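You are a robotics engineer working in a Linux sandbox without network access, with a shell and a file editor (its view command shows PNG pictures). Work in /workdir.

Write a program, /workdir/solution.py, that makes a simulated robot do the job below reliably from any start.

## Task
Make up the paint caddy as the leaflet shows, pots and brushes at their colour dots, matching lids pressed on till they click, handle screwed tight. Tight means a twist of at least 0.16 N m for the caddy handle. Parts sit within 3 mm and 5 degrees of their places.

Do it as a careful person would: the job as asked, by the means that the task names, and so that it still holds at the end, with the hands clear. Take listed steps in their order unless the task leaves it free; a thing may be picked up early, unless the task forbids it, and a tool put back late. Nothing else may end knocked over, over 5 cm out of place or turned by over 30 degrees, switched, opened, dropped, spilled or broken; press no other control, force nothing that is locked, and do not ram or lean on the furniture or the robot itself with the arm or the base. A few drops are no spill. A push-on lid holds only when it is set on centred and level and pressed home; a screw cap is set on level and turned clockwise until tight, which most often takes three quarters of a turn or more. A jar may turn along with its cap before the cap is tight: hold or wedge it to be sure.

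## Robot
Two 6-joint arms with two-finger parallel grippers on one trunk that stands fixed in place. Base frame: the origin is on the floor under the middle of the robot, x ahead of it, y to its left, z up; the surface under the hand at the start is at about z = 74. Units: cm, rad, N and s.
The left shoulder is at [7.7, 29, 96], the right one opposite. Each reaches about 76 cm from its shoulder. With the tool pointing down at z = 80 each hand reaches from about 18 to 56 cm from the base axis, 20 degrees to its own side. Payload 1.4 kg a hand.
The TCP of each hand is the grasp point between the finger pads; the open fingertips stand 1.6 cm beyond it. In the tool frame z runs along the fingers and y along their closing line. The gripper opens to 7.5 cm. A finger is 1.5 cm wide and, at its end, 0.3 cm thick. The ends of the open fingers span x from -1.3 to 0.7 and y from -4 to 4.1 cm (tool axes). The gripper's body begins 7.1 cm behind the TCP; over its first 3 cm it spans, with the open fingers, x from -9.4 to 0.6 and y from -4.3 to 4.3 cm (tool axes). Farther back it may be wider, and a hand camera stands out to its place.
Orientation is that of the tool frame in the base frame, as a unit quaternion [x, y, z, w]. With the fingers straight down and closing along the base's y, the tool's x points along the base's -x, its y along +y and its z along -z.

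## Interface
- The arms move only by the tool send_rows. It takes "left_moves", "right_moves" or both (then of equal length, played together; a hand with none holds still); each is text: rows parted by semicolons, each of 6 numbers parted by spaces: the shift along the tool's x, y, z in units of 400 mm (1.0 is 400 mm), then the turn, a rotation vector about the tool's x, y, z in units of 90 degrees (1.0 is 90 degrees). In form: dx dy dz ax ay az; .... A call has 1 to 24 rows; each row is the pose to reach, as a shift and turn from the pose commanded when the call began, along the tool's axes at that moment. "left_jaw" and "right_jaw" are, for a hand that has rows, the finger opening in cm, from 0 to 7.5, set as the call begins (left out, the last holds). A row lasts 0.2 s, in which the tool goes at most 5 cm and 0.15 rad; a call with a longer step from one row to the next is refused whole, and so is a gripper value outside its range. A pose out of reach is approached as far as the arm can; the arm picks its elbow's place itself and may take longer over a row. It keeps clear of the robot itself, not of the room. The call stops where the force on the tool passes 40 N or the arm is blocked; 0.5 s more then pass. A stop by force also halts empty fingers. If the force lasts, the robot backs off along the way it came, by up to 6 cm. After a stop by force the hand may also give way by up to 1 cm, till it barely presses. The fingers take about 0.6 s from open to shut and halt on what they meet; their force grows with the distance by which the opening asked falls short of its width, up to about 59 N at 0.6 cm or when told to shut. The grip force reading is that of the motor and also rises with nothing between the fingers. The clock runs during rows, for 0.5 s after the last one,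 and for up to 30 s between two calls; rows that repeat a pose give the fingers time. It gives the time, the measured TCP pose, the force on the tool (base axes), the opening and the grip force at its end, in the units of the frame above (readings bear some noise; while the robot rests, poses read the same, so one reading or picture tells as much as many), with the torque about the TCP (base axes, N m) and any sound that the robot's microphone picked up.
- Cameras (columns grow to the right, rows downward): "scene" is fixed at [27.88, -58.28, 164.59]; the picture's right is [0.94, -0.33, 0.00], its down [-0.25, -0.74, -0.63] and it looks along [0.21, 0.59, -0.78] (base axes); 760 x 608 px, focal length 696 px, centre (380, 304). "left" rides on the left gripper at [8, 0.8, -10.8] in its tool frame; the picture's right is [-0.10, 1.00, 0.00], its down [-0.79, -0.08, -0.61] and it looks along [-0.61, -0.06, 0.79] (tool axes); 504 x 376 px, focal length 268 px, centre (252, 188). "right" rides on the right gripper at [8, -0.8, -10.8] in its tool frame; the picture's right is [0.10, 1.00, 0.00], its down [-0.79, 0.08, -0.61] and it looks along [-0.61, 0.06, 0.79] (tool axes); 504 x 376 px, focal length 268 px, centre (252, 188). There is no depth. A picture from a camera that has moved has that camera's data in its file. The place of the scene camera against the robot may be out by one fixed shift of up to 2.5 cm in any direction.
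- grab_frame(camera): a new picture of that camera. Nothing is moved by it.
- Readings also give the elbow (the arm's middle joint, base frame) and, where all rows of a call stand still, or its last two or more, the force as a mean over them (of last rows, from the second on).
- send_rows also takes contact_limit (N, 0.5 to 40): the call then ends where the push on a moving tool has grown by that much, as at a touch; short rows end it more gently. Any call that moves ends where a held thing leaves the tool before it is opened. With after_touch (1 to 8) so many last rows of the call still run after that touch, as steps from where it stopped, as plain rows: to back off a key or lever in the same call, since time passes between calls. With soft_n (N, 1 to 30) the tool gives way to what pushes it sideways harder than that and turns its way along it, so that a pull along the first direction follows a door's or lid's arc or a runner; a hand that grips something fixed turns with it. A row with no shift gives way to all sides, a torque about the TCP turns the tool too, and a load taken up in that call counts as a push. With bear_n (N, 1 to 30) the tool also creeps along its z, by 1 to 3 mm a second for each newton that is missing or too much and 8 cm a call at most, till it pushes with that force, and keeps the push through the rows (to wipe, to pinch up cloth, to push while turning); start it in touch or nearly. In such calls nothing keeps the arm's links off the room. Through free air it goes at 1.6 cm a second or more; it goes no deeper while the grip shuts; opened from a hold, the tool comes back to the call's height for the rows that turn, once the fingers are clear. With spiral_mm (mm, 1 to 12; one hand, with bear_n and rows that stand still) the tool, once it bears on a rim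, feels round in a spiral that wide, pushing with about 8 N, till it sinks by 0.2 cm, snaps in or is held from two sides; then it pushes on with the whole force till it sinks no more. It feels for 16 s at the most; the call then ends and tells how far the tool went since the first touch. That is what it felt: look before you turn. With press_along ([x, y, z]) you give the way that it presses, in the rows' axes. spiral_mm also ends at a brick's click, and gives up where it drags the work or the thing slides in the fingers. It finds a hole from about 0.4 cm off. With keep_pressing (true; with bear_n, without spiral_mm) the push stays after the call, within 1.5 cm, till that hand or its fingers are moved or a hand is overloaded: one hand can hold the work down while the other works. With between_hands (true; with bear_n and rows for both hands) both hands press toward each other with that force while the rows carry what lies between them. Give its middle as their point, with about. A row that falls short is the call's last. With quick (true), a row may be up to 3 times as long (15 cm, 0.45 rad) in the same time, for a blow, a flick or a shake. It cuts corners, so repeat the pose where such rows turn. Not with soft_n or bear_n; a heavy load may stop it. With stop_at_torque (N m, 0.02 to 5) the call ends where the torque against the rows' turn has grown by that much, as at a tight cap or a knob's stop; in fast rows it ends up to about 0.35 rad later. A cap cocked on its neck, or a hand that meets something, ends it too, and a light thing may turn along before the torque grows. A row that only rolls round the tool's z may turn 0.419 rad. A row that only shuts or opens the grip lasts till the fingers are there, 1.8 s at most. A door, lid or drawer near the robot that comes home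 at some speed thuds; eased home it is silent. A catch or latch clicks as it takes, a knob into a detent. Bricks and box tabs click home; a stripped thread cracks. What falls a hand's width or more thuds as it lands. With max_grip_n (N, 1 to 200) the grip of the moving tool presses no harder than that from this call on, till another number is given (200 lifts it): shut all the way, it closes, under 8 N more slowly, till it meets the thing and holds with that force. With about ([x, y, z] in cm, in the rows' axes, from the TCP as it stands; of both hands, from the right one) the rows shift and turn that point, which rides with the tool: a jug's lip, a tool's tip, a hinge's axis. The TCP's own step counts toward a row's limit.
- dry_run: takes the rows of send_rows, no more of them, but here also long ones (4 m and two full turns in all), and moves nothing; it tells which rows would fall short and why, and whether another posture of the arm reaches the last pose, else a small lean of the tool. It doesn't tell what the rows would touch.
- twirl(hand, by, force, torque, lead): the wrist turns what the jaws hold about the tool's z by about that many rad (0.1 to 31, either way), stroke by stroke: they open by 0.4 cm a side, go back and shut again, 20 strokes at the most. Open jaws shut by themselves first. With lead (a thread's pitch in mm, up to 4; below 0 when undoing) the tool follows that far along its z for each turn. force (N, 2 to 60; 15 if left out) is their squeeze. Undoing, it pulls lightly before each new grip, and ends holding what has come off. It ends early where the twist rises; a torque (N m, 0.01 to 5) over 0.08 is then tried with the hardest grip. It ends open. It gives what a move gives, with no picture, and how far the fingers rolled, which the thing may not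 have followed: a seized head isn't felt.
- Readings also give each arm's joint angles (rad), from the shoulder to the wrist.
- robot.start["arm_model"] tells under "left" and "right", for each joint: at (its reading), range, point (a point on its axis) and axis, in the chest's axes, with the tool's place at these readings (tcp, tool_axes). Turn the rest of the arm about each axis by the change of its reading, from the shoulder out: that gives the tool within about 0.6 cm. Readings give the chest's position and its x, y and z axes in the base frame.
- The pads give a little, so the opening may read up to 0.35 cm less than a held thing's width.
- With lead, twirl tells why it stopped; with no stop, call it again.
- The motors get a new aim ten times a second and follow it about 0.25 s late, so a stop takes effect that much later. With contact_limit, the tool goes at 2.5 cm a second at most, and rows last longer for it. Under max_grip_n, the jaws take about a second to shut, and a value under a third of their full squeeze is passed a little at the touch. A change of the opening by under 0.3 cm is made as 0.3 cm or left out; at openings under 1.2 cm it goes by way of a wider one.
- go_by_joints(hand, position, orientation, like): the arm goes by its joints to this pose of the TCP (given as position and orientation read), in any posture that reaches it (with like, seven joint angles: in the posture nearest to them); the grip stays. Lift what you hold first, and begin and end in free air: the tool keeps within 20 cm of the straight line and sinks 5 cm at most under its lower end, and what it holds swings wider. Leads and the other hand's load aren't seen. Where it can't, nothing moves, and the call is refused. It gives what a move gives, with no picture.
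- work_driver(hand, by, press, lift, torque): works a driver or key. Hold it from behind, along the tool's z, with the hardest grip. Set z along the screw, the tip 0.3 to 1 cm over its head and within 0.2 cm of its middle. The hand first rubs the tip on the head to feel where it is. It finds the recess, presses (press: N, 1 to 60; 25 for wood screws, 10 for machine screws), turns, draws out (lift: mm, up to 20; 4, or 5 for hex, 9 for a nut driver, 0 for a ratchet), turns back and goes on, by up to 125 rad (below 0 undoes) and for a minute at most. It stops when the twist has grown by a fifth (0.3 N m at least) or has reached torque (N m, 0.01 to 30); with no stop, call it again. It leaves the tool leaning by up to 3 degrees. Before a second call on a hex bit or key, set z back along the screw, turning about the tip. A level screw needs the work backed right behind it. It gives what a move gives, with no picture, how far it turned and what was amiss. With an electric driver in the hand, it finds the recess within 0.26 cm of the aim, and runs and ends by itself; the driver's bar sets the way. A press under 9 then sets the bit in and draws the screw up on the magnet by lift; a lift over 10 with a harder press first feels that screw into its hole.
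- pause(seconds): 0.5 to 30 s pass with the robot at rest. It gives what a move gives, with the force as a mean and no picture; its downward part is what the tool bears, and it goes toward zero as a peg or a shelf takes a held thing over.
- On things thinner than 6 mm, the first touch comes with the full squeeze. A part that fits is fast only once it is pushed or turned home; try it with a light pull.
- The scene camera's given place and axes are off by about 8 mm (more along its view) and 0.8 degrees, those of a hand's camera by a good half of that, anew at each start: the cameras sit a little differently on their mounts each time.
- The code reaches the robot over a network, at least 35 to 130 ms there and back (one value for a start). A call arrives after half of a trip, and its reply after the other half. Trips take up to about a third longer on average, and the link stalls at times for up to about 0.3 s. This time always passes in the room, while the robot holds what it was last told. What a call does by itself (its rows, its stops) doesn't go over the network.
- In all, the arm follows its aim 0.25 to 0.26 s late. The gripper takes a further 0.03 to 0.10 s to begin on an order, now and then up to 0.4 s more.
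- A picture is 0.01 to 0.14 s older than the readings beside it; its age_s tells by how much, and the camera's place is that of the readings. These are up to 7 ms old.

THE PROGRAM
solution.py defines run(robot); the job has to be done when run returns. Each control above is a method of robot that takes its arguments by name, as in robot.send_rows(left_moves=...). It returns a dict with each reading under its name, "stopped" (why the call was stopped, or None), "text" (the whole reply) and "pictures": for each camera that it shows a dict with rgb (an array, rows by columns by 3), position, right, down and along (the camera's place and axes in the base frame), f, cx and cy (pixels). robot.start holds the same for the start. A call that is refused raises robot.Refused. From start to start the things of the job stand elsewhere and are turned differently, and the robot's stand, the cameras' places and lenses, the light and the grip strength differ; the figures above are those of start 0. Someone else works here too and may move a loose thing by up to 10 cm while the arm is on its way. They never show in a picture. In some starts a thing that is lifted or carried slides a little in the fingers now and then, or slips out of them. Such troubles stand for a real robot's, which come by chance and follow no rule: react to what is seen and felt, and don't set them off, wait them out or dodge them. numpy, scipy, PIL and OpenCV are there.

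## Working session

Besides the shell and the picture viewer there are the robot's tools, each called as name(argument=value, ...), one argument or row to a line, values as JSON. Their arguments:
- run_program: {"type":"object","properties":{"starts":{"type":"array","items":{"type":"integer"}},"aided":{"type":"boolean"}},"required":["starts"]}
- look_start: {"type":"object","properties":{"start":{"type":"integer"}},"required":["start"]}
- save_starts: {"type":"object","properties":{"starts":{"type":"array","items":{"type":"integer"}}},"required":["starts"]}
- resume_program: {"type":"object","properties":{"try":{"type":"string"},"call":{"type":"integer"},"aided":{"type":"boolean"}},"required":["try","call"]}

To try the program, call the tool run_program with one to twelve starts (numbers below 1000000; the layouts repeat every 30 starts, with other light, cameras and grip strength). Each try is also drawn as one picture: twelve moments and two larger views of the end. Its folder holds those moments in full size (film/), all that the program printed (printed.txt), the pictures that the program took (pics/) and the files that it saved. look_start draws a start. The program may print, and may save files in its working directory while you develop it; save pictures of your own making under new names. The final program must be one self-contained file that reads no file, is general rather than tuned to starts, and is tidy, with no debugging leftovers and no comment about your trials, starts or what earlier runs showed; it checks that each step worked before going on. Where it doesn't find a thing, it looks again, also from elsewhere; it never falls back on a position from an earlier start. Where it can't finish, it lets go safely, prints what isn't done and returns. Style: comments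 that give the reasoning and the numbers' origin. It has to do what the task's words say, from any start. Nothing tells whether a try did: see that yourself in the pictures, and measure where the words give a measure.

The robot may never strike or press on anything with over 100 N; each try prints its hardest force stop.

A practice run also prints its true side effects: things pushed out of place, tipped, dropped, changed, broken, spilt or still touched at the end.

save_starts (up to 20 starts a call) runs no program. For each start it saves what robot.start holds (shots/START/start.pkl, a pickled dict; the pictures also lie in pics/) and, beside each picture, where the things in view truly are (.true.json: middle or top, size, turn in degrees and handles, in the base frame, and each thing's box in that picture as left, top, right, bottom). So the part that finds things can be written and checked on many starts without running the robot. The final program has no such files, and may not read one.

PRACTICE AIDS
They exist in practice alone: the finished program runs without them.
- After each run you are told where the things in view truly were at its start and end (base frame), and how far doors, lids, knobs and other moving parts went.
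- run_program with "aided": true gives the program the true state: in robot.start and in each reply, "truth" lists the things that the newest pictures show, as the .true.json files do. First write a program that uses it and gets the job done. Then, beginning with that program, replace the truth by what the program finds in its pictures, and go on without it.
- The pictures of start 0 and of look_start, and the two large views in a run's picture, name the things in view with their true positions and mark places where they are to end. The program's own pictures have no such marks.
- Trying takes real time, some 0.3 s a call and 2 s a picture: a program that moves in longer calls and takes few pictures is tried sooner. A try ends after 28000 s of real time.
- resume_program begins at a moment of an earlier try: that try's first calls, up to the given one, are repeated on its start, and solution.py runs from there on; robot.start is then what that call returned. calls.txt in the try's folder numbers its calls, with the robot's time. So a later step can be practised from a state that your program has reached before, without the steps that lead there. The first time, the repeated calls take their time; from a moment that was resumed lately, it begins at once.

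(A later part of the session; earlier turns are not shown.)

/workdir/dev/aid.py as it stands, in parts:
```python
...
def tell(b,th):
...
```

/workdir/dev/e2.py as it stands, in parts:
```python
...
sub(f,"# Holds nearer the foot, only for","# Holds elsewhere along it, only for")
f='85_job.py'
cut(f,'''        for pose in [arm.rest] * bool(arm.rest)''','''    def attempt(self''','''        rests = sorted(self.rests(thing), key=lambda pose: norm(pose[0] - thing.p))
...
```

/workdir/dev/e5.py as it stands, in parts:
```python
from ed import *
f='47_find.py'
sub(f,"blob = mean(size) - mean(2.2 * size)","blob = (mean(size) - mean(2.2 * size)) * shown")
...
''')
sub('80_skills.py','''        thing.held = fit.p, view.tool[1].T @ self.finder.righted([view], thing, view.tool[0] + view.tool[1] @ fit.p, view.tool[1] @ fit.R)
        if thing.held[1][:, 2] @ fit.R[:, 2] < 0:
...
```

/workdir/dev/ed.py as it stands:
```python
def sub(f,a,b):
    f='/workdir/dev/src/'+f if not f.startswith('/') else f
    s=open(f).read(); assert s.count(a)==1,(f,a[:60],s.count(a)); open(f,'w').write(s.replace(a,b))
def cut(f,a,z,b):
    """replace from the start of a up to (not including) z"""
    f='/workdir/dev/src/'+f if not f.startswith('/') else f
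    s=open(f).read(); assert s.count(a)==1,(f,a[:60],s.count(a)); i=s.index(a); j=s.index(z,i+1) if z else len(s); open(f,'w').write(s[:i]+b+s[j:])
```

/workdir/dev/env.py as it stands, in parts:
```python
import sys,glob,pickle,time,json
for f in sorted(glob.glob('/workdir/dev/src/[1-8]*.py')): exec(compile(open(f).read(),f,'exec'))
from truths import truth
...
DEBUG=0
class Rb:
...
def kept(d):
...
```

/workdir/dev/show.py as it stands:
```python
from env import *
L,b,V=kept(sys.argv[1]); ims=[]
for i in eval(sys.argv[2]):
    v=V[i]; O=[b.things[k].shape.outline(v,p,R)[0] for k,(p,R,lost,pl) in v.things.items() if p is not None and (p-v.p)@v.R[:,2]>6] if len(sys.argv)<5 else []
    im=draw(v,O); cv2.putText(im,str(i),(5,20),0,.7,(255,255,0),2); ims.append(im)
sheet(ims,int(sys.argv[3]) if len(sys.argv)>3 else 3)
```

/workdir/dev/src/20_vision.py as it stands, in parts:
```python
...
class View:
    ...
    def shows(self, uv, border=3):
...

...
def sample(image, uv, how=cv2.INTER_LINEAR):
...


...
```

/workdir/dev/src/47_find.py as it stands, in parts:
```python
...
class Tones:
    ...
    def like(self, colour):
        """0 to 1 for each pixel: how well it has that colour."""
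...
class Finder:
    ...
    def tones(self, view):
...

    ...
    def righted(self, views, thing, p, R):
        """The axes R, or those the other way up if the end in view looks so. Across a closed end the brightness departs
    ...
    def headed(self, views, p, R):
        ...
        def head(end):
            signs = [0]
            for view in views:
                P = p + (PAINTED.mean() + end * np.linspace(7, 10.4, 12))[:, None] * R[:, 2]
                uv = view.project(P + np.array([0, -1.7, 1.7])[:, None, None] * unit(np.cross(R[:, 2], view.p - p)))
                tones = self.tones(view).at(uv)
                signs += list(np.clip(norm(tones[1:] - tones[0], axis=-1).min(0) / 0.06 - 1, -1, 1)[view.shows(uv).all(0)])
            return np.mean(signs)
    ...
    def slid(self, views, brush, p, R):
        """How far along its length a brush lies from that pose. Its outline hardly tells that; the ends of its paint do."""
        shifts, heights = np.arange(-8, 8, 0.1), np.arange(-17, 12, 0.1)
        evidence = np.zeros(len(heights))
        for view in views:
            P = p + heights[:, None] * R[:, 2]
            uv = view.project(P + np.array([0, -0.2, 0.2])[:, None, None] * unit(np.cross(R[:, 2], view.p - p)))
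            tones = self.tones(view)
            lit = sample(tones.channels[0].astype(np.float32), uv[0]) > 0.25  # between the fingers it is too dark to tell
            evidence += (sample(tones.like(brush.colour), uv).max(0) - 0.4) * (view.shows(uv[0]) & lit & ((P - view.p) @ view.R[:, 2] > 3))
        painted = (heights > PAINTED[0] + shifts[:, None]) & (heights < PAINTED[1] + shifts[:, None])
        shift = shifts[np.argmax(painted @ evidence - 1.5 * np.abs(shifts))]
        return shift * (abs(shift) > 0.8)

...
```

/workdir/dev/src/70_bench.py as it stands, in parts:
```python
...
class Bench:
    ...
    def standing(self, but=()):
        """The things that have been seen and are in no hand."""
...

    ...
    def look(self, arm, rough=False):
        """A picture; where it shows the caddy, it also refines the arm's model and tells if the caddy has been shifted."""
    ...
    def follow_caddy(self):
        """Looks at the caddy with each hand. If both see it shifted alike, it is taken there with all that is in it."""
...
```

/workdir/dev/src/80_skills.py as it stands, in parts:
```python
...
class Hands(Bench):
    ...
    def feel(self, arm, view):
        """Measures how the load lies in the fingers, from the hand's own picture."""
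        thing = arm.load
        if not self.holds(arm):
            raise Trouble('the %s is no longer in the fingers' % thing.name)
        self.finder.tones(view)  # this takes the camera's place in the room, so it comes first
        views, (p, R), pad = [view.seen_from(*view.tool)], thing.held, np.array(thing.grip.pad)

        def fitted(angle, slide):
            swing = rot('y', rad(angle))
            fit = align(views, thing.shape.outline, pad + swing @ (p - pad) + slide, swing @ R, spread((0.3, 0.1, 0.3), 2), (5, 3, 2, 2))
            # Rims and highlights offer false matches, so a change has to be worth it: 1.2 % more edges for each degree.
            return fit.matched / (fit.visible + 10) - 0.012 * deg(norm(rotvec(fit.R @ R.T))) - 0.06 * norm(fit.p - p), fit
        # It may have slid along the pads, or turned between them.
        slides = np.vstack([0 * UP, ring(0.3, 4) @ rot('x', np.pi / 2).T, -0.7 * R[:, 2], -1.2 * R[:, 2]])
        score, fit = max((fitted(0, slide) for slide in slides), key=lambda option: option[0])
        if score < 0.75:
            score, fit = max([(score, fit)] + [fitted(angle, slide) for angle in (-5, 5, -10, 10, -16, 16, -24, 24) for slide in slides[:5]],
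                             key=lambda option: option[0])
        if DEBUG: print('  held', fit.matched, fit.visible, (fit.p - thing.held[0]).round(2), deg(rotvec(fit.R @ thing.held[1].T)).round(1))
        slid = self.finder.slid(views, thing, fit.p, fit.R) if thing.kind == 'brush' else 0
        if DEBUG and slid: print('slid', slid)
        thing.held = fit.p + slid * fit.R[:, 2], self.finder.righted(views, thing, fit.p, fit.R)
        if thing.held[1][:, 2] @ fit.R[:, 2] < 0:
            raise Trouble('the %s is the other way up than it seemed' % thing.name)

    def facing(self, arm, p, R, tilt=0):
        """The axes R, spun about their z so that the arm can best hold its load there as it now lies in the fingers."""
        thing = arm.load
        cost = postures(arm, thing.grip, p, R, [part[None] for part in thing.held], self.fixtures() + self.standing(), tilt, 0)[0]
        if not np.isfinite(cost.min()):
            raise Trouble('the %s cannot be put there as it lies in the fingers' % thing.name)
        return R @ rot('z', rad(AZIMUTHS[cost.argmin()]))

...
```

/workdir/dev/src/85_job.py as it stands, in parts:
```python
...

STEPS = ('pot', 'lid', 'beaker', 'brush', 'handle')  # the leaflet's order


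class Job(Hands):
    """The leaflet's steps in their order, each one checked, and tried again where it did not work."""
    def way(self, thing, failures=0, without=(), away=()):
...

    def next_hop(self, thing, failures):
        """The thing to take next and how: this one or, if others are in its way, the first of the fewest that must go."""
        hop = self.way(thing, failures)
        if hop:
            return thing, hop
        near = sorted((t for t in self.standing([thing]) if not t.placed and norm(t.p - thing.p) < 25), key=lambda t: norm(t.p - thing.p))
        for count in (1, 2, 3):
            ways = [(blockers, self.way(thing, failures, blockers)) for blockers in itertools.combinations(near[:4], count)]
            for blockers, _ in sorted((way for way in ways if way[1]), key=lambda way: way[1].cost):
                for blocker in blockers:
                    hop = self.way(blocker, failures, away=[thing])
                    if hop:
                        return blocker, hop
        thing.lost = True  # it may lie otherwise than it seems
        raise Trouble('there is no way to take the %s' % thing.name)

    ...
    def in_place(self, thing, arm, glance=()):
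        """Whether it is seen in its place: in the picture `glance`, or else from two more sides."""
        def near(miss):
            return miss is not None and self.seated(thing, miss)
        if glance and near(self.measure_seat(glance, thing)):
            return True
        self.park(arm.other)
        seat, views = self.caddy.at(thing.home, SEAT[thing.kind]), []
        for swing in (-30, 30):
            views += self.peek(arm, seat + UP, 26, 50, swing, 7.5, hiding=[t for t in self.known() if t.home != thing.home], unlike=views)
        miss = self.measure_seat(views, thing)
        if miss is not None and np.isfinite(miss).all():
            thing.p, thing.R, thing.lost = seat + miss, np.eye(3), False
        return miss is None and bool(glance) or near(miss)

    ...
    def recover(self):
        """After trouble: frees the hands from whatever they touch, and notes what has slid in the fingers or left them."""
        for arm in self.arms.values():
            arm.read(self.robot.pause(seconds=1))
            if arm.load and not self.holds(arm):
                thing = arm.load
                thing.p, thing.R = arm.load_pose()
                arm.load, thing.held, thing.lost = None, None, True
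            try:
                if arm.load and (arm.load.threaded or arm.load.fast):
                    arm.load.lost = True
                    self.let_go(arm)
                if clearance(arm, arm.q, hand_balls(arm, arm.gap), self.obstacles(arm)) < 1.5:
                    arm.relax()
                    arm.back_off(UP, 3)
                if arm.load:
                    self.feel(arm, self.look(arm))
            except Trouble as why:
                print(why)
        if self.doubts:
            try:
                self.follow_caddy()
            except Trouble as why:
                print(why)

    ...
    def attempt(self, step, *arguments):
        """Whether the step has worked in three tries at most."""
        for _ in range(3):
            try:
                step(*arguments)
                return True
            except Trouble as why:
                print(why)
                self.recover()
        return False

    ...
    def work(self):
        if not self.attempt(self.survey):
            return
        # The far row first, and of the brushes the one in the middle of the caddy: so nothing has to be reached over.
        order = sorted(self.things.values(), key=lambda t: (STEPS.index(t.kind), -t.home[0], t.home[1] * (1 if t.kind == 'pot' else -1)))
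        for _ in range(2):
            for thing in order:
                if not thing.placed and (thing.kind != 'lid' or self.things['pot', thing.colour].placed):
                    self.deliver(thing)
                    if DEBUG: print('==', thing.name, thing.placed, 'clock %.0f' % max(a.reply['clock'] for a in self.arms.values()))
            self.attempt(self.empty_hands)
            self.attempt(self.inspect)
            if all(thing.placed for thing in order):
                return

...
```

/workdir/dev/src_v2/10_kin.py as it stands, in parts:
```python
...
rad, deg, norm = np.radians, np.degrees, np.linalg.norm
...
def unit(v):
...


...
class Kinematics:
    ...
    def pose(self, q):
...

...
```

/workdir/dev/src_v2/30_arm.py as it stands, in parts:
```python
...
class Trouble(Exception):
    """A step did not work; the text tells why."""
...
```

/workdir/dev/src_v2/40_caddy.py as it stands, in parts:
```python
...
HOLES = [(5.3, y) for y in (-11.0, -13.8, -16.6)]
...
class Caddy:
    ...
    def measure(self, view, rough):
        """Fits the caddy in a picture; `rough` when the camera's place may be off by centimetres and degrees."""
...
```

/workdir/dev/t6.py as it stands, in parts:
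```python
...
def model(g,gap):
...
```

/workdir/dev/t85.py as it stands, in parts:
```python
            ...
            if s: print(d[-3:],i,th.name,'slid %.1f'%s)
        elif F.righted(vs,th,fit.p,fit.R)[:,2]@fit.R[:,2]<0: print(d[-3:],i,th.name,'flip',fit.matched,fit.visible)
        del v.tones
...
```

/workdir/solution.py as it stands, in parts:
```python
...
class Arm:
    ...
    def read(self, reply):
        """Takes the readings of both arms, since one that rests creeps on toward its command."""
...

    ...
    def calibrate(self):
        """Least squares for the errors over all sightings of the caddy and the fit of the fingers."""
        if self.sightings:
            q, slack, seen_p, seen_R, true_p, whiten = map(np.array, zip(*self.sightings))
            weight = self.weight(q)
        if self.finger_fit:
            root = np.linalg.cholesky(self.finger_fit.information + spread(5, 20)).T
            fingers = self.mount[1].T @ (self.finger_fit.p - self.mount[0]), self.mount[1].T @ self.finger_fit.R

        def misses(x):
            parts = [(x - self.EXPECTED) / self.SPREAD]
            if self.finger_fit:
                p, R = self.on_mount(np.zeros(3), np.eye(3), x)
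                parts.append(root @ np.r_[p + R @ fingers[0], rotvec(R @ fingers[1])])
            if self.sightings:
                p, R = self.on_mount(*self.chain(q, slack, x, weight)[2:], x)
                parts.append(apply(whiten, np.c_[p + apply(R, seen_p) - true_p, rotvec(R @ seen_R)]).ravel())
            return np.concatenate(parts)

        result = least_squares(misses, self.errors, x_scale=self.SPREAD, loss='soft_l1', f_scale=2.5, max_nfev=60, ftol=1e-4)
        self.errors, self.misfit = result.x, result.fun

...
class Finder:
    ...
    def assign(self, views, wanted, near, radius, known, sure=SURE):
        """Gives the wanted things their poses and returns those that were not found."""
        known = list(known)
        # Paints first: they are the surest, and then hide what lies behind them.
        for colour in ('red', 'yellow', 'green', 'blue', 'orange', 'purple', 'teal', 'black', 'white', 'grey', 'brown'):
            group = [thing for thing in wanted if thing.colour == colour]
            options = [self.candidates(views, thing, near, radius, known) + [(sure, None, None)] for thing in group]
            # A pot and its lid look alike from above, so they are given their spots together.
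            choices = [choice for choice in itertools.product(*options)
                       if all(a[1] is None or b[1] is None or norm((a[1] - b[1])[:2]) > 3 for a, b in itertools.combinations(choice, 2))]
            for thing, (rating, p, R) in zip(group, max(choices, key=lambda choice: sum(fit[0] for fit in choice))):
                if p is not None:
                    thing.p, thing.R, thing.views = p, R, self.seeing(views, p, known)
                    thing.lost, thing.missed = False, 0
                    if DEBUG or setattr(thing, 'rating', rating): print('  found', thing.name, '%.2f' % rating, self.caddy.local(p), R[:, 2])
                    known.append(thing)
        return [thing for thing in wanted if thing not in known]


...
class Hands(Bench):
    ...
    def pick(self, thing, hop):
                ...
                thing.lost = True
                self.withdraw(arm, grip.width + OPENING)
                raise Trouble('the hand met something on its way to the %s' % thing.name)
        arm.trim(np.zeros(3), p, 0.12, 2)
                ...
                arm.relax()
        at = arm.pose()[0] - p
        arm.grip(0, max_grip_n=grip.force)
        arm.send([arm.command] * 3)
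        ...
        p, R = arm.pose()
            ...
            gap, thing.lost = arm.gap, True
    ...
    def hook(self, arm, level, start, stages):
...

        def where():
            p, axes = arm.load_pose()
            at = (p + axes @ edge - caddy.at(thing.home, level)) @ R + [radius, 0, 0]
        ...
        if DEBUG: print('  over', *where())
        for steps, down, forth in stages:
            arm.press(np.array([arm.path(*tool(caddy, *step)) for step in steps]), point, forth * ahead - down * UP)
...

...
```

View /workdir/v/m.png

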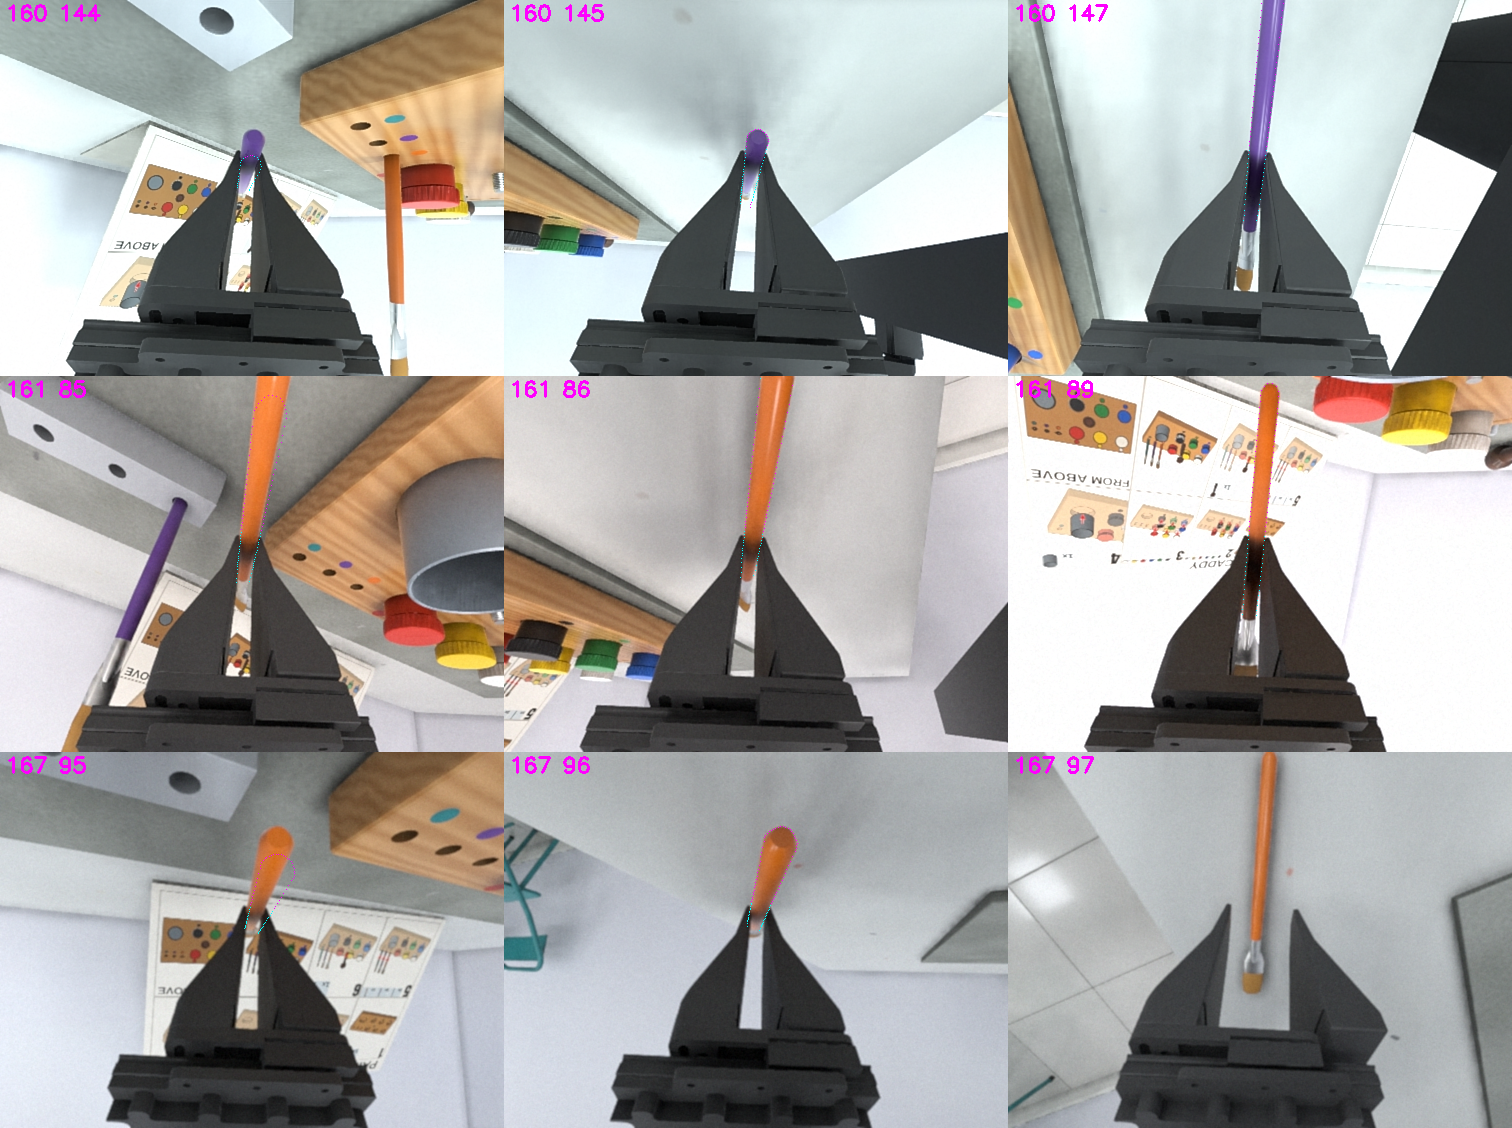

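```bash
cd /workdir/dev; cat > e6.py <<'E'
from ed import *
f='47_find.py'
cut(f,'''            tones = self.tones(view)
            lit = sample''','''        painted = (heights''','''            light, _, saturation = (sample(channel.astype(np.float32), uv[0]) for channel in self.tones(view).channels)
            # Only grey counts against it, since between the fingers the paint is too dark to tell. Seen end on, nothing counts.
            sign = sample(view.tones.like(brush.colour), uv).max(0) - (saturation < 0.12) * (light > 0.4)
            evidence += sign * (view.shows(uv[0]) & (np.abs(unit(P - view.p) @ R[:, 2]) < 0.85) & ((P - view.p) @ view.R[:, 2] > 3))
''')
sub(f,"np.argmax(painted @ evidence - 1.5 * np.abs(shifts))]","np.argmax(painted @ evidence - 3 * np.abs(shifts))]")
sub(f,"(abs(shift) > 0.8)","(abs(shift) > 1.2)")
cut('80_skills.py','''        slid = self.finder.slid''','''    def facing''','''        p, R = thing.held = fit.p, fit.R
        if thing.kind == 'brush':
            thing.held = p + self.finder.slid(views, thing, p, R) * R[:, 2], R
            if DEBUG and norm(thing.held[0] - p): print('slid', thing.held[0] - p)
        if thing.kind == 'pot' and unit(views[0].p - p) @ R[:, 2] > 0.55:  # its mouth should face the camera
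            thing.held = p, self.finder.righted(views, thing, p, R)
            if thing.held[1][:, 2] @ R[:, 2] < 0:
                raise Trouble('the %s is the other way up than it seemed' % thing.name)

''')
E
python e6.py; sed -i "s/elif F.righted/elif th.kind=='pot' and unit(vs[0].p-fit.p)@fit.R[:,2]>.55 and F.righted/" t85.py; python t85.py '02[589]*'; python t77.py '029_start16[0167]' brush
cat > t87.py <<'E'
from env import *
import env; env.DEBUG=1
L,b0,V=kept('029_start166'); b=Job(Rb(L['start'])); b.caddy=b0.caddy; b.finder=b0.finder; b.surveyed=True
for s,a in b.arms.items(): a.errors=b0.arms[s].errors
v=V[197]
for k,(p,R,lost,pl) in v.things.items():
    th=b.things[k]; th.p,th.R,th.lost,th.placed=p,R,lost,pl
th=b.things['brush','purple']; th.home=HOLES[1]; th.lost=False; print(th.p,th.R[:,2],[a.kin.base for a in b.arms.values()])
p0=th.p.copy()
for dx in (0,1,2,3,5):
    th.p=p0+[dx,0,0]; print(dx,bool(b.way(th)))
E
python t87.py
```

```text
152 100 orange brush slid 7.5
155 77 teal brush slid 7.2
157 130 teal brush slid -5.9
157 149 teal brush slid -2.3
166 90 purple brush slid -6.2
166 91 purple brush slid -6.1
166 94 purple brush slid -4.7
166 95 purple brush slid -4.7
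166 98 purple brush slid -4.8
166 103 purple brush slid -4.2
166 105 purple brush slid -4.4
166 109 purple brush slid -3.0
166 112 purple brush slid -3.0
166 113 purple brush slid -2.9
166 116 purple brush slid -3.1
166 117 purple brush slid -2.8
166 120 purple brush slid -2.5
166 121 purple brush slid -2.3
166 123 purple brush slid -4.2
166 124 purple brush slid 2.5
166 131 purple brush slid -2.0
166 141 purple brush slid -2.0
168 33 yellow pot flip 34 48
168 34 yellow pot flip 59 62
Counter({'lid': 759, 'pot': 407, 'brush': 238, 'beaker': 72})
160 ('brush', 'purple') 132 9 ('0.52', array([ 14.1 , -16.18,  -3.11]), 'tilt 90') | true (array([ 13.8, -16.4,  -3. ]), 90) 3s
161 ('brush', 'orange') 82 2 ('0.92', array([  3.55, -21.16,  -2.81]), 'tilt 89') | true (array([  3.4, -21.2,  -2.9]), 89) 1s
166 ('brush', 'teal') 147 2 ('0.95', array([  6.81, -31.5 ,   4.81]), 'tilt 0') | true (array([  6.8, -31.5,   4.9]), 0) 1s
166 ('brush', 'purple') 196 2 ('0.96', array([-28.88, -15.33,  -4.01]), 'tilt 90') | true (array([-29. , -15.4,  -3.9]), 90) 1s
167 ('brush', 'orange') 78 2 ('0.69', array([ 11.95, -20.3 ,  -2.95]), 'tilt 91') | true (array([ 12. , -20.3,  -3. ]), 90) 1s
167 ('brush', 'purple') 88 2 ('0.88', array([  4.  , -21.65,  -2.86]), 'tilt 89') | true (array([  4. , -21.6,  -3. ]), 90) 1s
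167 ('brush', 'teal') 111 18 MISS | true (array([ 26.2, -39.3,  -3.6]), 94) 4s
[ 26.96 -12.07  74.45] [ 1. -0.  0.] [array([ 6.01, 30.  , 96.01]), array([  6.01, -30.  ,  96.01])]
0 False
1 False
2 False
3 False
5 False
```

```bash
cd /workdir/dev; cat > e7.py <<'E'
from ed import *
f='85_job.py'
sub(f,'''        near = sorted((t for t in self.standing([thing]) if not t.placed and norm(t.p - thing.p) < 25), key=lambda t: norm(t.p - thing.p))
''','''        # A brush that is in its place may have to go too: the hand does not fit between two of them.
        near = sorted((t for t in self.standing([thing]) if not t.placed and norm(t.p - thing.p) < 25 or t.kind == thing.kind == 'brush'),
                      key=lambda t: norm(t.p - thing.p))
''')
sub(f,"        for _ in range(2):\n            for thing in order:","        for _ in range(3):\n            for thing in order:")
sub(f,'''            except Trouble as why:
                print(why)
                failures += 1''','''            except MISHAPS as why:
                print(why)
                failures += 1''')
sub(f,'''                return True
            except Trouble as why:''','''                return True
            except MISHAPS as why:''')
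sub(f,'''                    self.feel(arm, self.look(arm))
            except Trouble as why:''','''                    self.feel(arm, self.look(arm))
            except MISHAPS as why:''')
sub(f,'''                self.follow_caddy()
            except Trouble as why:''','''                self.follow_caddy()
            except MISHAPS as why:''')
sub(f,'''# the leaflet's order
''','''# the leaflet's order
MISHAPS = Trouble, ValueError, cv2.error  # a picture that shows too little to fit ends in one of the last two
''')
E
python e7.py; cat >> t87.py <<'E'
th.p=p0
t,h=b.next_hop(th,0); print(t.name)
E
sed -i 's/for dx in (0,1,2,3,5)/for dx in ()/' t87.py; python t87.py; python show.py 028_start157 "(129,130,149,150)" 4; grep INJECT ../runs/028_start157/out.txt
```

```text
[ 26.96 -12.07  74.45] [ 1. -0.  0.] [array([ 6.01, 30.  , 96.01]), array([  6.01, -30.  ,  96.01])]
purple brush plan 5.2 right 0.0 65 0 1 None
INJECT drop black pot [ 1.03 28.16  5.93]
INJECT drop blue pot [-2.19 10.31  4.39]
INJECT drop blue lid [ -4.38 -40.72   3.09]
INJECT drop teal brush [  6.14 -18.93  10.81]Traceback (most recent call last):
  File "/workdir/dev/t87.py", line 13, in <module>
    t,h=b.next_hop(th,0); print(t.name)
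        ~~~~~~~~~~^^^^^^
  File "/workdir/dev/src/85_job.py", line 31, in next_hop
    hop = self.way(blocker, failures, away=[thing])
  File "/workdir/dev/src/85_job.py", line 17, in way
    return planned(grip) or spare and planned(grip, *spare)
           ~~~~~~~^^^^^^
  File "/workdir/dev/src/85_job.py", line 14, in planned
    return plan(list(self.arms.values()), thing, grips, self.goal(thing), self.fixtures() + self.standing([thing, *without]),
                                                        ~~~~~~~~~^^^^^^^
  File "/workdir/dev/src/80_skills.py", line 144, in goal
    return self.caddy.at(thing.home, SEAT[thing.kind] + (0.7 if thing.kind in ('pot', 'beaker') else 0)), self.caddy.R
           ~~~~~~~~~~~~~^^^^^^^^^^^^^^^^^^^^^^^^^^^^^^^^^^^^^^^^^^^^^^^^^^^^^^^^^^^^^^^^^^^^^^^^^^^^^^^^
  File "/workdir/dev/src/40_caddy.py", line 56, in at
    return self.p + self.R @ np.r_[xy, z - DECK]
                    ~~~~~~~^~~~~~~~~~~~~~~~~~~~~
ValueError: matmul: Input operand 1 has a mismatch in its core dimension 0, with gufunc signature (n?,k),(k,m?)->(n?,m?) (size 2 is different from 3)
```

View /workdir/v/m.png

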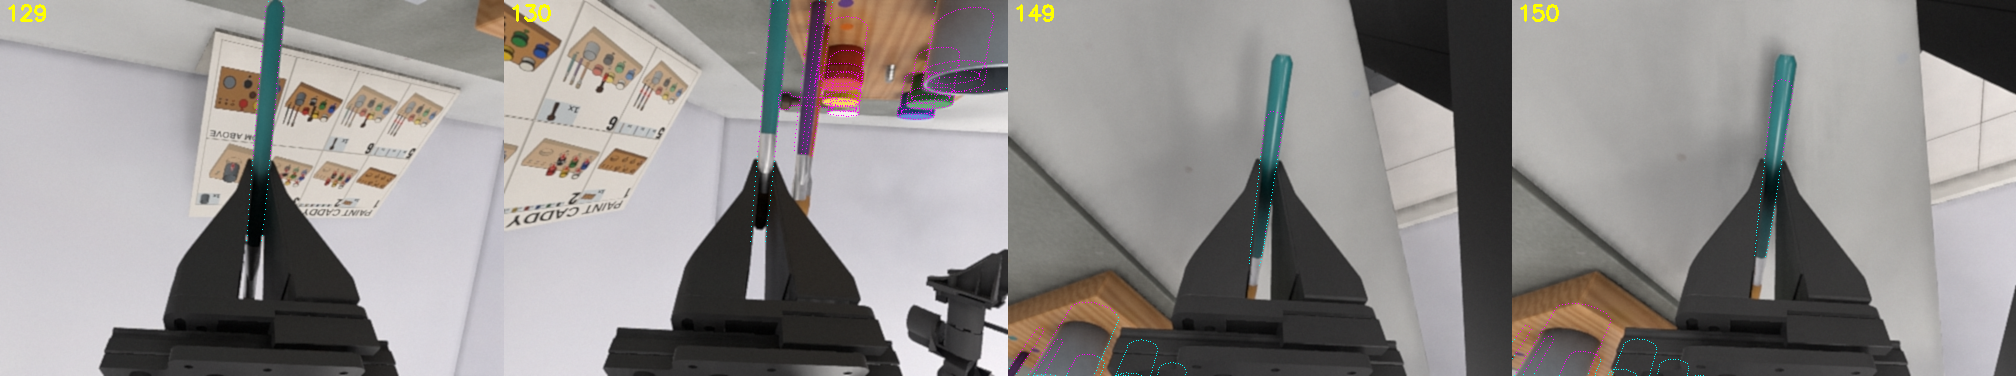

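```bash
cd /workdir/dev; sed -i "s/^th.p=p0/th.p=p0; b.things['brush','orange'].home=HOLES[0]; b.things['brush','teal'].home=HOLES[2]/" t87.py; python t87.py
cat > head.txt <<'E'
"""Makes up the paint caddy: pots, lids, beaker, brushes and handle, in the leaflet's order.

The arms are soft and their readings are off by degrees, so the caddy itself serves as the measure. Each hand first looks
at it from several sides, which gives a model of that arm's errors; every later picture of the caddy refines the model.
All loose things are bodies of revolution. They are found by colour and outline, looked at again just before they are
taken, measured in the fingers, led into their seats by touch and then checked in a picture. What has been moved, has
slid or has fallen is looked for and taken anew.

Units are cm, rad, N and N m; angles are in degrees where they are written as plain numbers. Sizes of the caddy, the things
and the fingers were measured in calibrated pictures.
"""
E
cat > final.py <<'E'
import glob,re,sys
s=open('/workdir/dev/head.txt').read()+''.join(open(f).read() for f in sorted(glob.glob('/workdir/dev/src/[1-8]*.py')))
s=re.sub(r'(?m)^ *if DEBUG.*\n','',s)
def sub(a,b):
    global s
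    assert s.count(a)==1,a; s=s.replace(a,b)
i=s.index('\n        def where():'); j=s.index('        for steps, down, forth in stages:'); s=s[:i]+s[j:]
sub("        at = arm.pose()[0] - p\n","")
sub("self.errors, self.misfit = result.x, result.fun","self.errors = result.x")
sub("for thing, (rating, p, R) in zip","for thing, (_, p, R) in zip")
assert 'DEBUG' not in s and 'tell(' not in s
open('/workdir/solution.py','w').write(s); compile(s,'s','exec'); print(s.count('\n'),max(map(len,s.split('\n'))))
E
python final.py; python -m pyflakes ../solution.py 2>&1 | head; grep -n 'print(' ../solution.py; sed -n 60,120p src/10_kin.py; sed -n '/^def find_edges/,$p' src/20_vision.py; sed -n '76,$p' src/40_caddy.py
```

```text
[ 26.96 -12.07  74.45] [ 1. -0.  0.] [array([ 6.01, 30.  , 96.01]), array([  6.01, -30.  ,  96.01])]
purple brush plan 5.2 right 0.0 65 0 1 None
teal brush plan 10.6 right 0.0 60 20 2 (array([ 30., -39.,  74.]), array([ 0.87, -0.5 ,  0.  ]))
teal brush
2274 158
python3.13: No module named pyflakes
2130:                print(why)
2135:                print(why)
2180:                print(why)
2226:                print(why)
2268:        print('Not in place: ' + ', '.join(undone) if undone else 'The caddy is made up.')
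    def __init__(self, model, chest):
        at = np.array(model['at'])[self.JOINTS]
        point = np.array(model['point'])[self.JOINTS] + chest
        axis = np.array(model['axis'], float)[self.JOINTS]
        side = np.sign(axis[0, 2])
        self.sign = np.array([side, 1, 1, 1, side, side])
        self.zero = np.array([0, 0, 0, 0, np.pi / 2, 0])
        self.range = np.sort((np.array(model['range'])[self.JOINTS] - self.zero[:, None]) * self.sign[:, None], axis=1)
        self.base = np.r_[point[0, :2], point[1, 2]]
        forearm = point[3] - point[2]
        wrist = point[4] + axis[4] * ((point[5] - point[4]) @ axis[4])
        self.links = norm(point[1, :2] - point[0, :2]), norm(point[2] - point[1]), norm(forearm), norm(wrist - point[3])
        self.bend = at[1] + at[2] - np.arctan2(norm(forearm[:2]), forearm[2])
        self.tool = np.array(model['tool_axes']) @ (np.array(model['tcp']) + chest - wrist)

    def angles(self, reading):
        return (np.array(reading)[self.JOINTS] - self.zero) * self.sign

    def chain(self, q):
        """The joints' axes, a point on each, and the TCP's position and axes."""
        l0, l1, l2, l3 = self.links
        A = rot('z', q[..., 0])
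        shoulder = self.base + l0 * A[..., 0]
        elbow = shoulder + l1 * (A @ rot('y', q[..., 1]))[..., 2]
        hinge = elbow + l2 * (A @ rot('y', q[..., 1] + q[..., 2] - self.bend))[..., 2]
        B = A @ rot('y', q[..., 1] + q[..., 2] + q[..., 3])
        wrist = hinge + l3 * B[..., 2]
        R = B @ rot('x', q[..., 4]) @ rot('z', q[..., 5])
        axes = np.stack([A[..., 2], A[..., 1], A[..., 1], A[..., 1], B[..., 0], R[..., 2]], -2)
        points = np.stack([self.base + 0 * shoulder, shoulder, elbow, hinge, wrist, wrist], -2)
        return axes, points, wrist + R @ self.tool, R

    def pose(self, q):
        return self.chain(q)[2:]

    def solve(self, p, R):
        """Joint angles for any array of poses, elbow up; NaN where the pose is out of reach."""
        l0, l1, l2, l3 = self.links
        w = p - R @ self.tool - self.base
        q0 = np.arctan2(w[..., 1], w[..., 0])
        M = rot('z', -q0) @ R
        slope = np.arctan2(M[..., 0, 2], M[..., 2, 2]) % (2 * np.pi)
        r = np.hypot(w[..., 0], w[..., 1]) - l0 - l3 * np.sin(slope)
        z = w[..., 2] - l3 * np.cos(slope)
        cosine = (r * r + z * z - l1 * l1 - l2 * l2) / (2 * l1 * l2)
        fold = np.arccos(np.where(np.abs(cosine) <= 1, cosine, np.nan))
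        q1 = np.arctan2(r, z) - np.arctan2(l2 * np.sin(fold), l1 + l2 * np.cos(fold))
        q2 = fold + self.bend
        q4 = -np.arcsin(np.clip(M[..., 1, 2], -1, 1))
        q5 = np.arctan2(M[..., 1, 0], M[..., 1, 1])
        return np.stack(np.broadcast_arrays(q0, q1, q2, slope - q1 - q2, q4, q5), -1)

    def margin(self, q):
        """Radians left to the nearest joint limit; an elbow within 20 degrees of straight counts as one, since
        there the joints' friction reads as 40 N and more on the tool."""
        room = np.minimum(q - self.range[:, 0], self.range[:, 1] - q)
        room[..., 2] = np.minimum(room[..., 2], (q[..., 2] - self.bend - 0.35) / 2)
        return np.nan_to_num(room.min(-1), nan=-1)
def find_edges(view, uv, normals, reach, tint):
    """How far along each normal the best edge lies (px) and its step; `tint` is the colour step looked for, if known."""
    s = np.arange(-reach - 1, reach + 1.01, 0.5)
    profile = sample(view.rgb, uv[:, None] + s[:, None] * normals[:, None], cv2.INTER_CUBIC)
    step = profile[:, 2:] - profile[:, :-2]
    step = norm(step @ OPPONENT.T, axis=2) if tint is None else np.einsum('ijk,ik->ij', step, tint)
    s = s[1:-1]
    peak = (step[:, 1:-1] >= step[:, 2:]) & (step[:, 1:-1] >= step[:, :-2])
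    k = ((step * np.exp(-0.5 * (s / reach) ** 2))[:, 1:-1] * peak).argmax(1) + 1
    i = np.arange(len(k))
    a, b, c = step[i, k - 1], step[i, k], step[i, k + 1]
    return s[k] + np.clip(0.25 * (a - c) / np.minimum(a - 2 * b + c, -1e-6), -0.25, 0.25), b * peak[i, k - 1]


Fit = collections.namedtuple('Fit', 'p R information matched visible')


def align(views, outline, p, R, prior, reaches, faint=4):
    """Shifts and turns a rigid model till its outline lies on the edges in the pictures.

    outline(view, p, R) gives points, their normals in the picture and their colour steps. `prior` is the inverse
    covariance of the shift (cm) and turn (rad) from where it begins. Edges are sought `reaches` px away, round by round.
    """
    p0, R0, information, matched, visible = p, R, prior, 0, 0
    for reach in reaches:
        slopes, misses, visible = [np.zeros((0, 6))], [np.zeros(0)], 0
        for view in views:
            P, normals, tint = outline(view, p, R)
            uv, depth = view.project(P), (P - view.p) @ view.R[:, 2]
            keep = view.shows(uv) & (depth > 2)
            if not keep.any():
                continue
            P, normals, uv, depth = P[keep], normals[keep], uv[keep], depth[keep]
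            miss, step = find_edges(view, uv, normals, reach, None if tint is None else tint[keep])
            push = np.c_[normals * view.f, -np.sum(normals * (uv - view.centre), 1)] / depth[:, None] @ view.R.T
            slopes.append(np.c_[push, np.cross(P - p, push)][step > faint])
            misses.append(miss[step > faint])
            visible += len(P)
        J, miss = np.vstack(slopes), np.concatenate(misses)
        drift, x = np.r_[p - p0, rotvec(R @ R0.T)], np.zeros(6)
        for scale in (reach / 2, reach / 3, reach / 4, reach / 5):
            # Neighbouring edge points share their errors, so each counts as good to 0.8 px and no better.
            weight = 1 / (1 + ((miss - J @ x) / scale) ** 2) / max(0.8, reach / 4) ** 2
            information = (J.T * weight) @ J + prior
            x = np.linalg.solve(information, (J.T * weight) @ miss - prior @ drift)
        p, R = p + x[:3], turn(x[3:]) @ R
        matched = int(np.sum(np.abs(miss - J @ x) < 0.8))
    return Fit(p, R, information - prior, matched, visible)


def spread(shift, angle):
    """The prior for `align` from standard deviations in cm and degrees, each one number or three."""
    return np.diag(1 / np.r_[np.broadcast_to(shift, 3), rad(np.broadcast_to(angle, 3))] ** 2)


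def ring(radius, count):
    a = np.arange(count) * 2 * np.pi / count
    return radius * np.c_[np.cos(a), np.sin(a), 0 * a]


def sphere(count):
    """Unit vectors spread evenly, each a golden angle on from the last."""
    z, a = 1 - (2 * np.arange(count) + 1) / count, 2.4 * np.arange(count)
    return np.c_[np.sqrt(1 - z ** 2) * np.cos(a), np.sqrt(1 - z ** 2) * np.sin(a), z]


# ---------------------------------------------------------------- the gripper's shape

# One finger in tool axes as (x, distance outward from its pad, z), measured from its outline in the pictures.
FINGER = np.array([
    (-0.3, 0, 1.6), (0.7, 0, 1.6), (-0.3, 0.25, 1.6), (0.7, 0.25, 1.6),
    (0.7, 0, 0.6), (0.7, 0.42, 0.6), (-1.3, 0, 0.55), (-1.3, 0.4, 0.55), (-0.3, 0.45, 0.5),
    (0.7, 0, -0.4), (0.7, 0.6, -0.4), (-2.2, 0, -0.4), (-2.2, 0.6, -0.4), (-0.7, 0.65, -0.4),
    (0.7, 0, -1.7), (0.7, 1.0, -1.7), (-3.1, 0, -1.3), (-3.1, 0.8, -1.3), (-1.2, 1.0, -1.5),
    (0.7, 0, -3), (0.7, 1.5, -3), (-4.9, 0, -3.1), (-4.9, 1.5, -3.1), (-2, 1.7, -3), (-4, 0, -2.2),
    (0.7, 0, -4.6), (0.7, 2.8, -4.6), (-6.7, 0, -4.2), (-6.7, 2.3, -4.2), (-3, 2.8, -4.6), (-5.8, 0, -3.65),
    (-9, 0, -4.7), (-9, 2.8, -4.7), (-9, 2.8, -6), (0.7, 2.8, -6), (-4, 2.8, -6), (-7.9, 0, -4.45)])
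# Stretches of it that stand out against the background: two ends, the side of the background, points on it.
FINGER_EDGES = [((0.7, 0.298, 1.3), (0.7, 0.547, -0.1), 1, 14), ((0.7, 0.595, -0.71), (0.7, 1.271, -2.48), 1, 16),
                ((-0.55, -0.012, 1.34), (-1.2, -0.006, 0.655), -1, 8), ((-1.48, -0.007, 0.365), (-2.92, 0.097, -1.115), -1, 12)]
PALM = np.array([(x, y, -4.7) for x in (0.7, -1.5, -4, -6.5, -9) for y in (-1.5, 0, 1.5)]
                + [(x, y, z) for x in (0.6, -2.7, -6, -9.4) for y in (-4.3, -2, 0, 2, 4.3) for z in (-6, -8.6)])


def finger(side, gap, points=FINGER):
    return (points + [0, gap / 2, 0]) * [1, side, 1]


def finger_outline(view, p, R):
    """The edges of both fingers at the opening of that picture; the fingers are darker than what lies behind."""
    points, tangents = [], []
    for side in (-1, 1):
        for a, b, outward, count in FINGER_EDGES[:4 if view.gap > 2.5 else 2]:
            line = finger(side, view.gap, np.linspace(a, b, count))
            points.append(line)
            tangents.append(np.tile((line[0] - line[1]) * outward * side, (count, 1)))
    P = p + np.vstack(points) @ R.T
    return P, view.normals(P, np.vstack(tangents) @ R.T), np.full(P.shape, 0.577)
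        tint = unit(np.vstack([steps, [-0.75, 0, 0.66]]))[self.owner]
        # A side that faces the camera is of the same wood as the top, so the edge between them is left out.
        keep = (self.owner >= 0) | (np.sum((view.p - P) * outward, 1) < 0)
        return P[keep], view.normals(P, np.cross(R[:, 2], outward))[keep], tint[keep]

    @staticmethod
    def template(xy):
        """How bright the wood is at points of the caddy's top: 1 on it, less in the wells and 0 beside it."""
        value = np.all((xy > DECK_BOX[0]) & (xy < DECK_BOX[1]), -1).astype(np.float32)
        for centre, radius, _, _ in CIRCLES[:7]:
            value[norm(xy - centre, axis=-1) < radius] = 0.5
        return value

    @classmethod
    def search(cls, view, middle, half, headings):
        """The best match in the picture, laid flat at the caddy's height, within `half` cm of `middle`: score, p, heading."""
        cell, size = 0.4, 21.0
        axis = np.arange(-half - size, half + size, cell)
        flat = np.stack(np.meshgrid(middle[0] + axis, middle[1] + axis, indexing='ij'), -1)
        P = np.concatenate([flat, np.full(flat.shape[:2] + (1,), DECK)], -1)
        uv = view.project(P)
        shown = view.shows(uv) & ((P - view.p) @ view.R[:, 2] > 2)
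        wood = sample((woodiness(view) * view.rgb[..., 0]).astype(np.float32), uv) * shown
        wood = np.minimum(wood / np.percentile(np.r_[wood[wood > 30], 255], 60), 1)
        local = np.stack(np.meshgrid(*[np.arange(-size, size, cell)] * 2, indexing='ij'), -1)
        best = (-np.inf,)
        for heading in headings:
            shape = cls.template(local @ rot('z', heading)[:2, :2])
            # Least squares over the shown pixels, against a picture without any caddy.
            gain = (2 * cv2.matchTemplate(wood.astype(np.float32), shape, cv2.TM_CCORR)
                    - cv2.matchTemplate(shown.astype(np.float32), shape ** 2, cv2.TM_CCORR)) / np.sum(shape ** 2)
            i, j = np.unravel_index(gain.argmax(), gain.shape)
            if gain[i, j] > best[0]:
                best = gain[i, j], flat[i, j] + size, heading
        return best

    def measure(self, view, rough):
        """Fits the caddy in a picture; `rough` when the camera's place may be off by centimetres and degrees."""
        if not rough:
            return align([view], self.outline, self.p, self.R, spread(0.6, 1.2), (7, 4, 3, 2, 2), 7)
        _, xy, heading = self.search(view, self.p, 12, heading_of(self.R) + rad(np.arange(-22, 23, 2)))
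        p = np.r_[xy, DECK]
        fits = [align([view], self.outline, view.p + scale * (p - view.p), rot('z', heading), spread(3, 6),
                      (14, 12, 10, 8, 6, 4, 3, 2, 2), 7) for scale in (1, 0.93, 1.07)]
        return max(fits, key=lambda fit: fit.matched)

    def level(self, view, fit):
        """The caddy that suits that fit if the camera is just where it is taken to be."""
        fit = align([view], self.outline, np.r_[fit.p[:2], DECK], rot('z', heading_of(fit.R)),
                    spread((2, 2, 0.1), (0.2, 0.2, 5)), (7, 4, 3, 2, 2), 7)
        return Caddy(fit.p[:2], heading_of(fit.R))

    def apart(self, other):
        """How far its farthest corner lies from that of the other."""
        return norm(self.p - other.p + self.corners() @ (self.R - other.R).T, axis=1).max()

    def steadied(self, view):
        """A copy of the picture whose camera is moved so that it shows the caddy just here."""
        return view.seen_from(view.caddy.p, view.caddy.R).seen_from(-self.p @ self.R, self.R.T)
```

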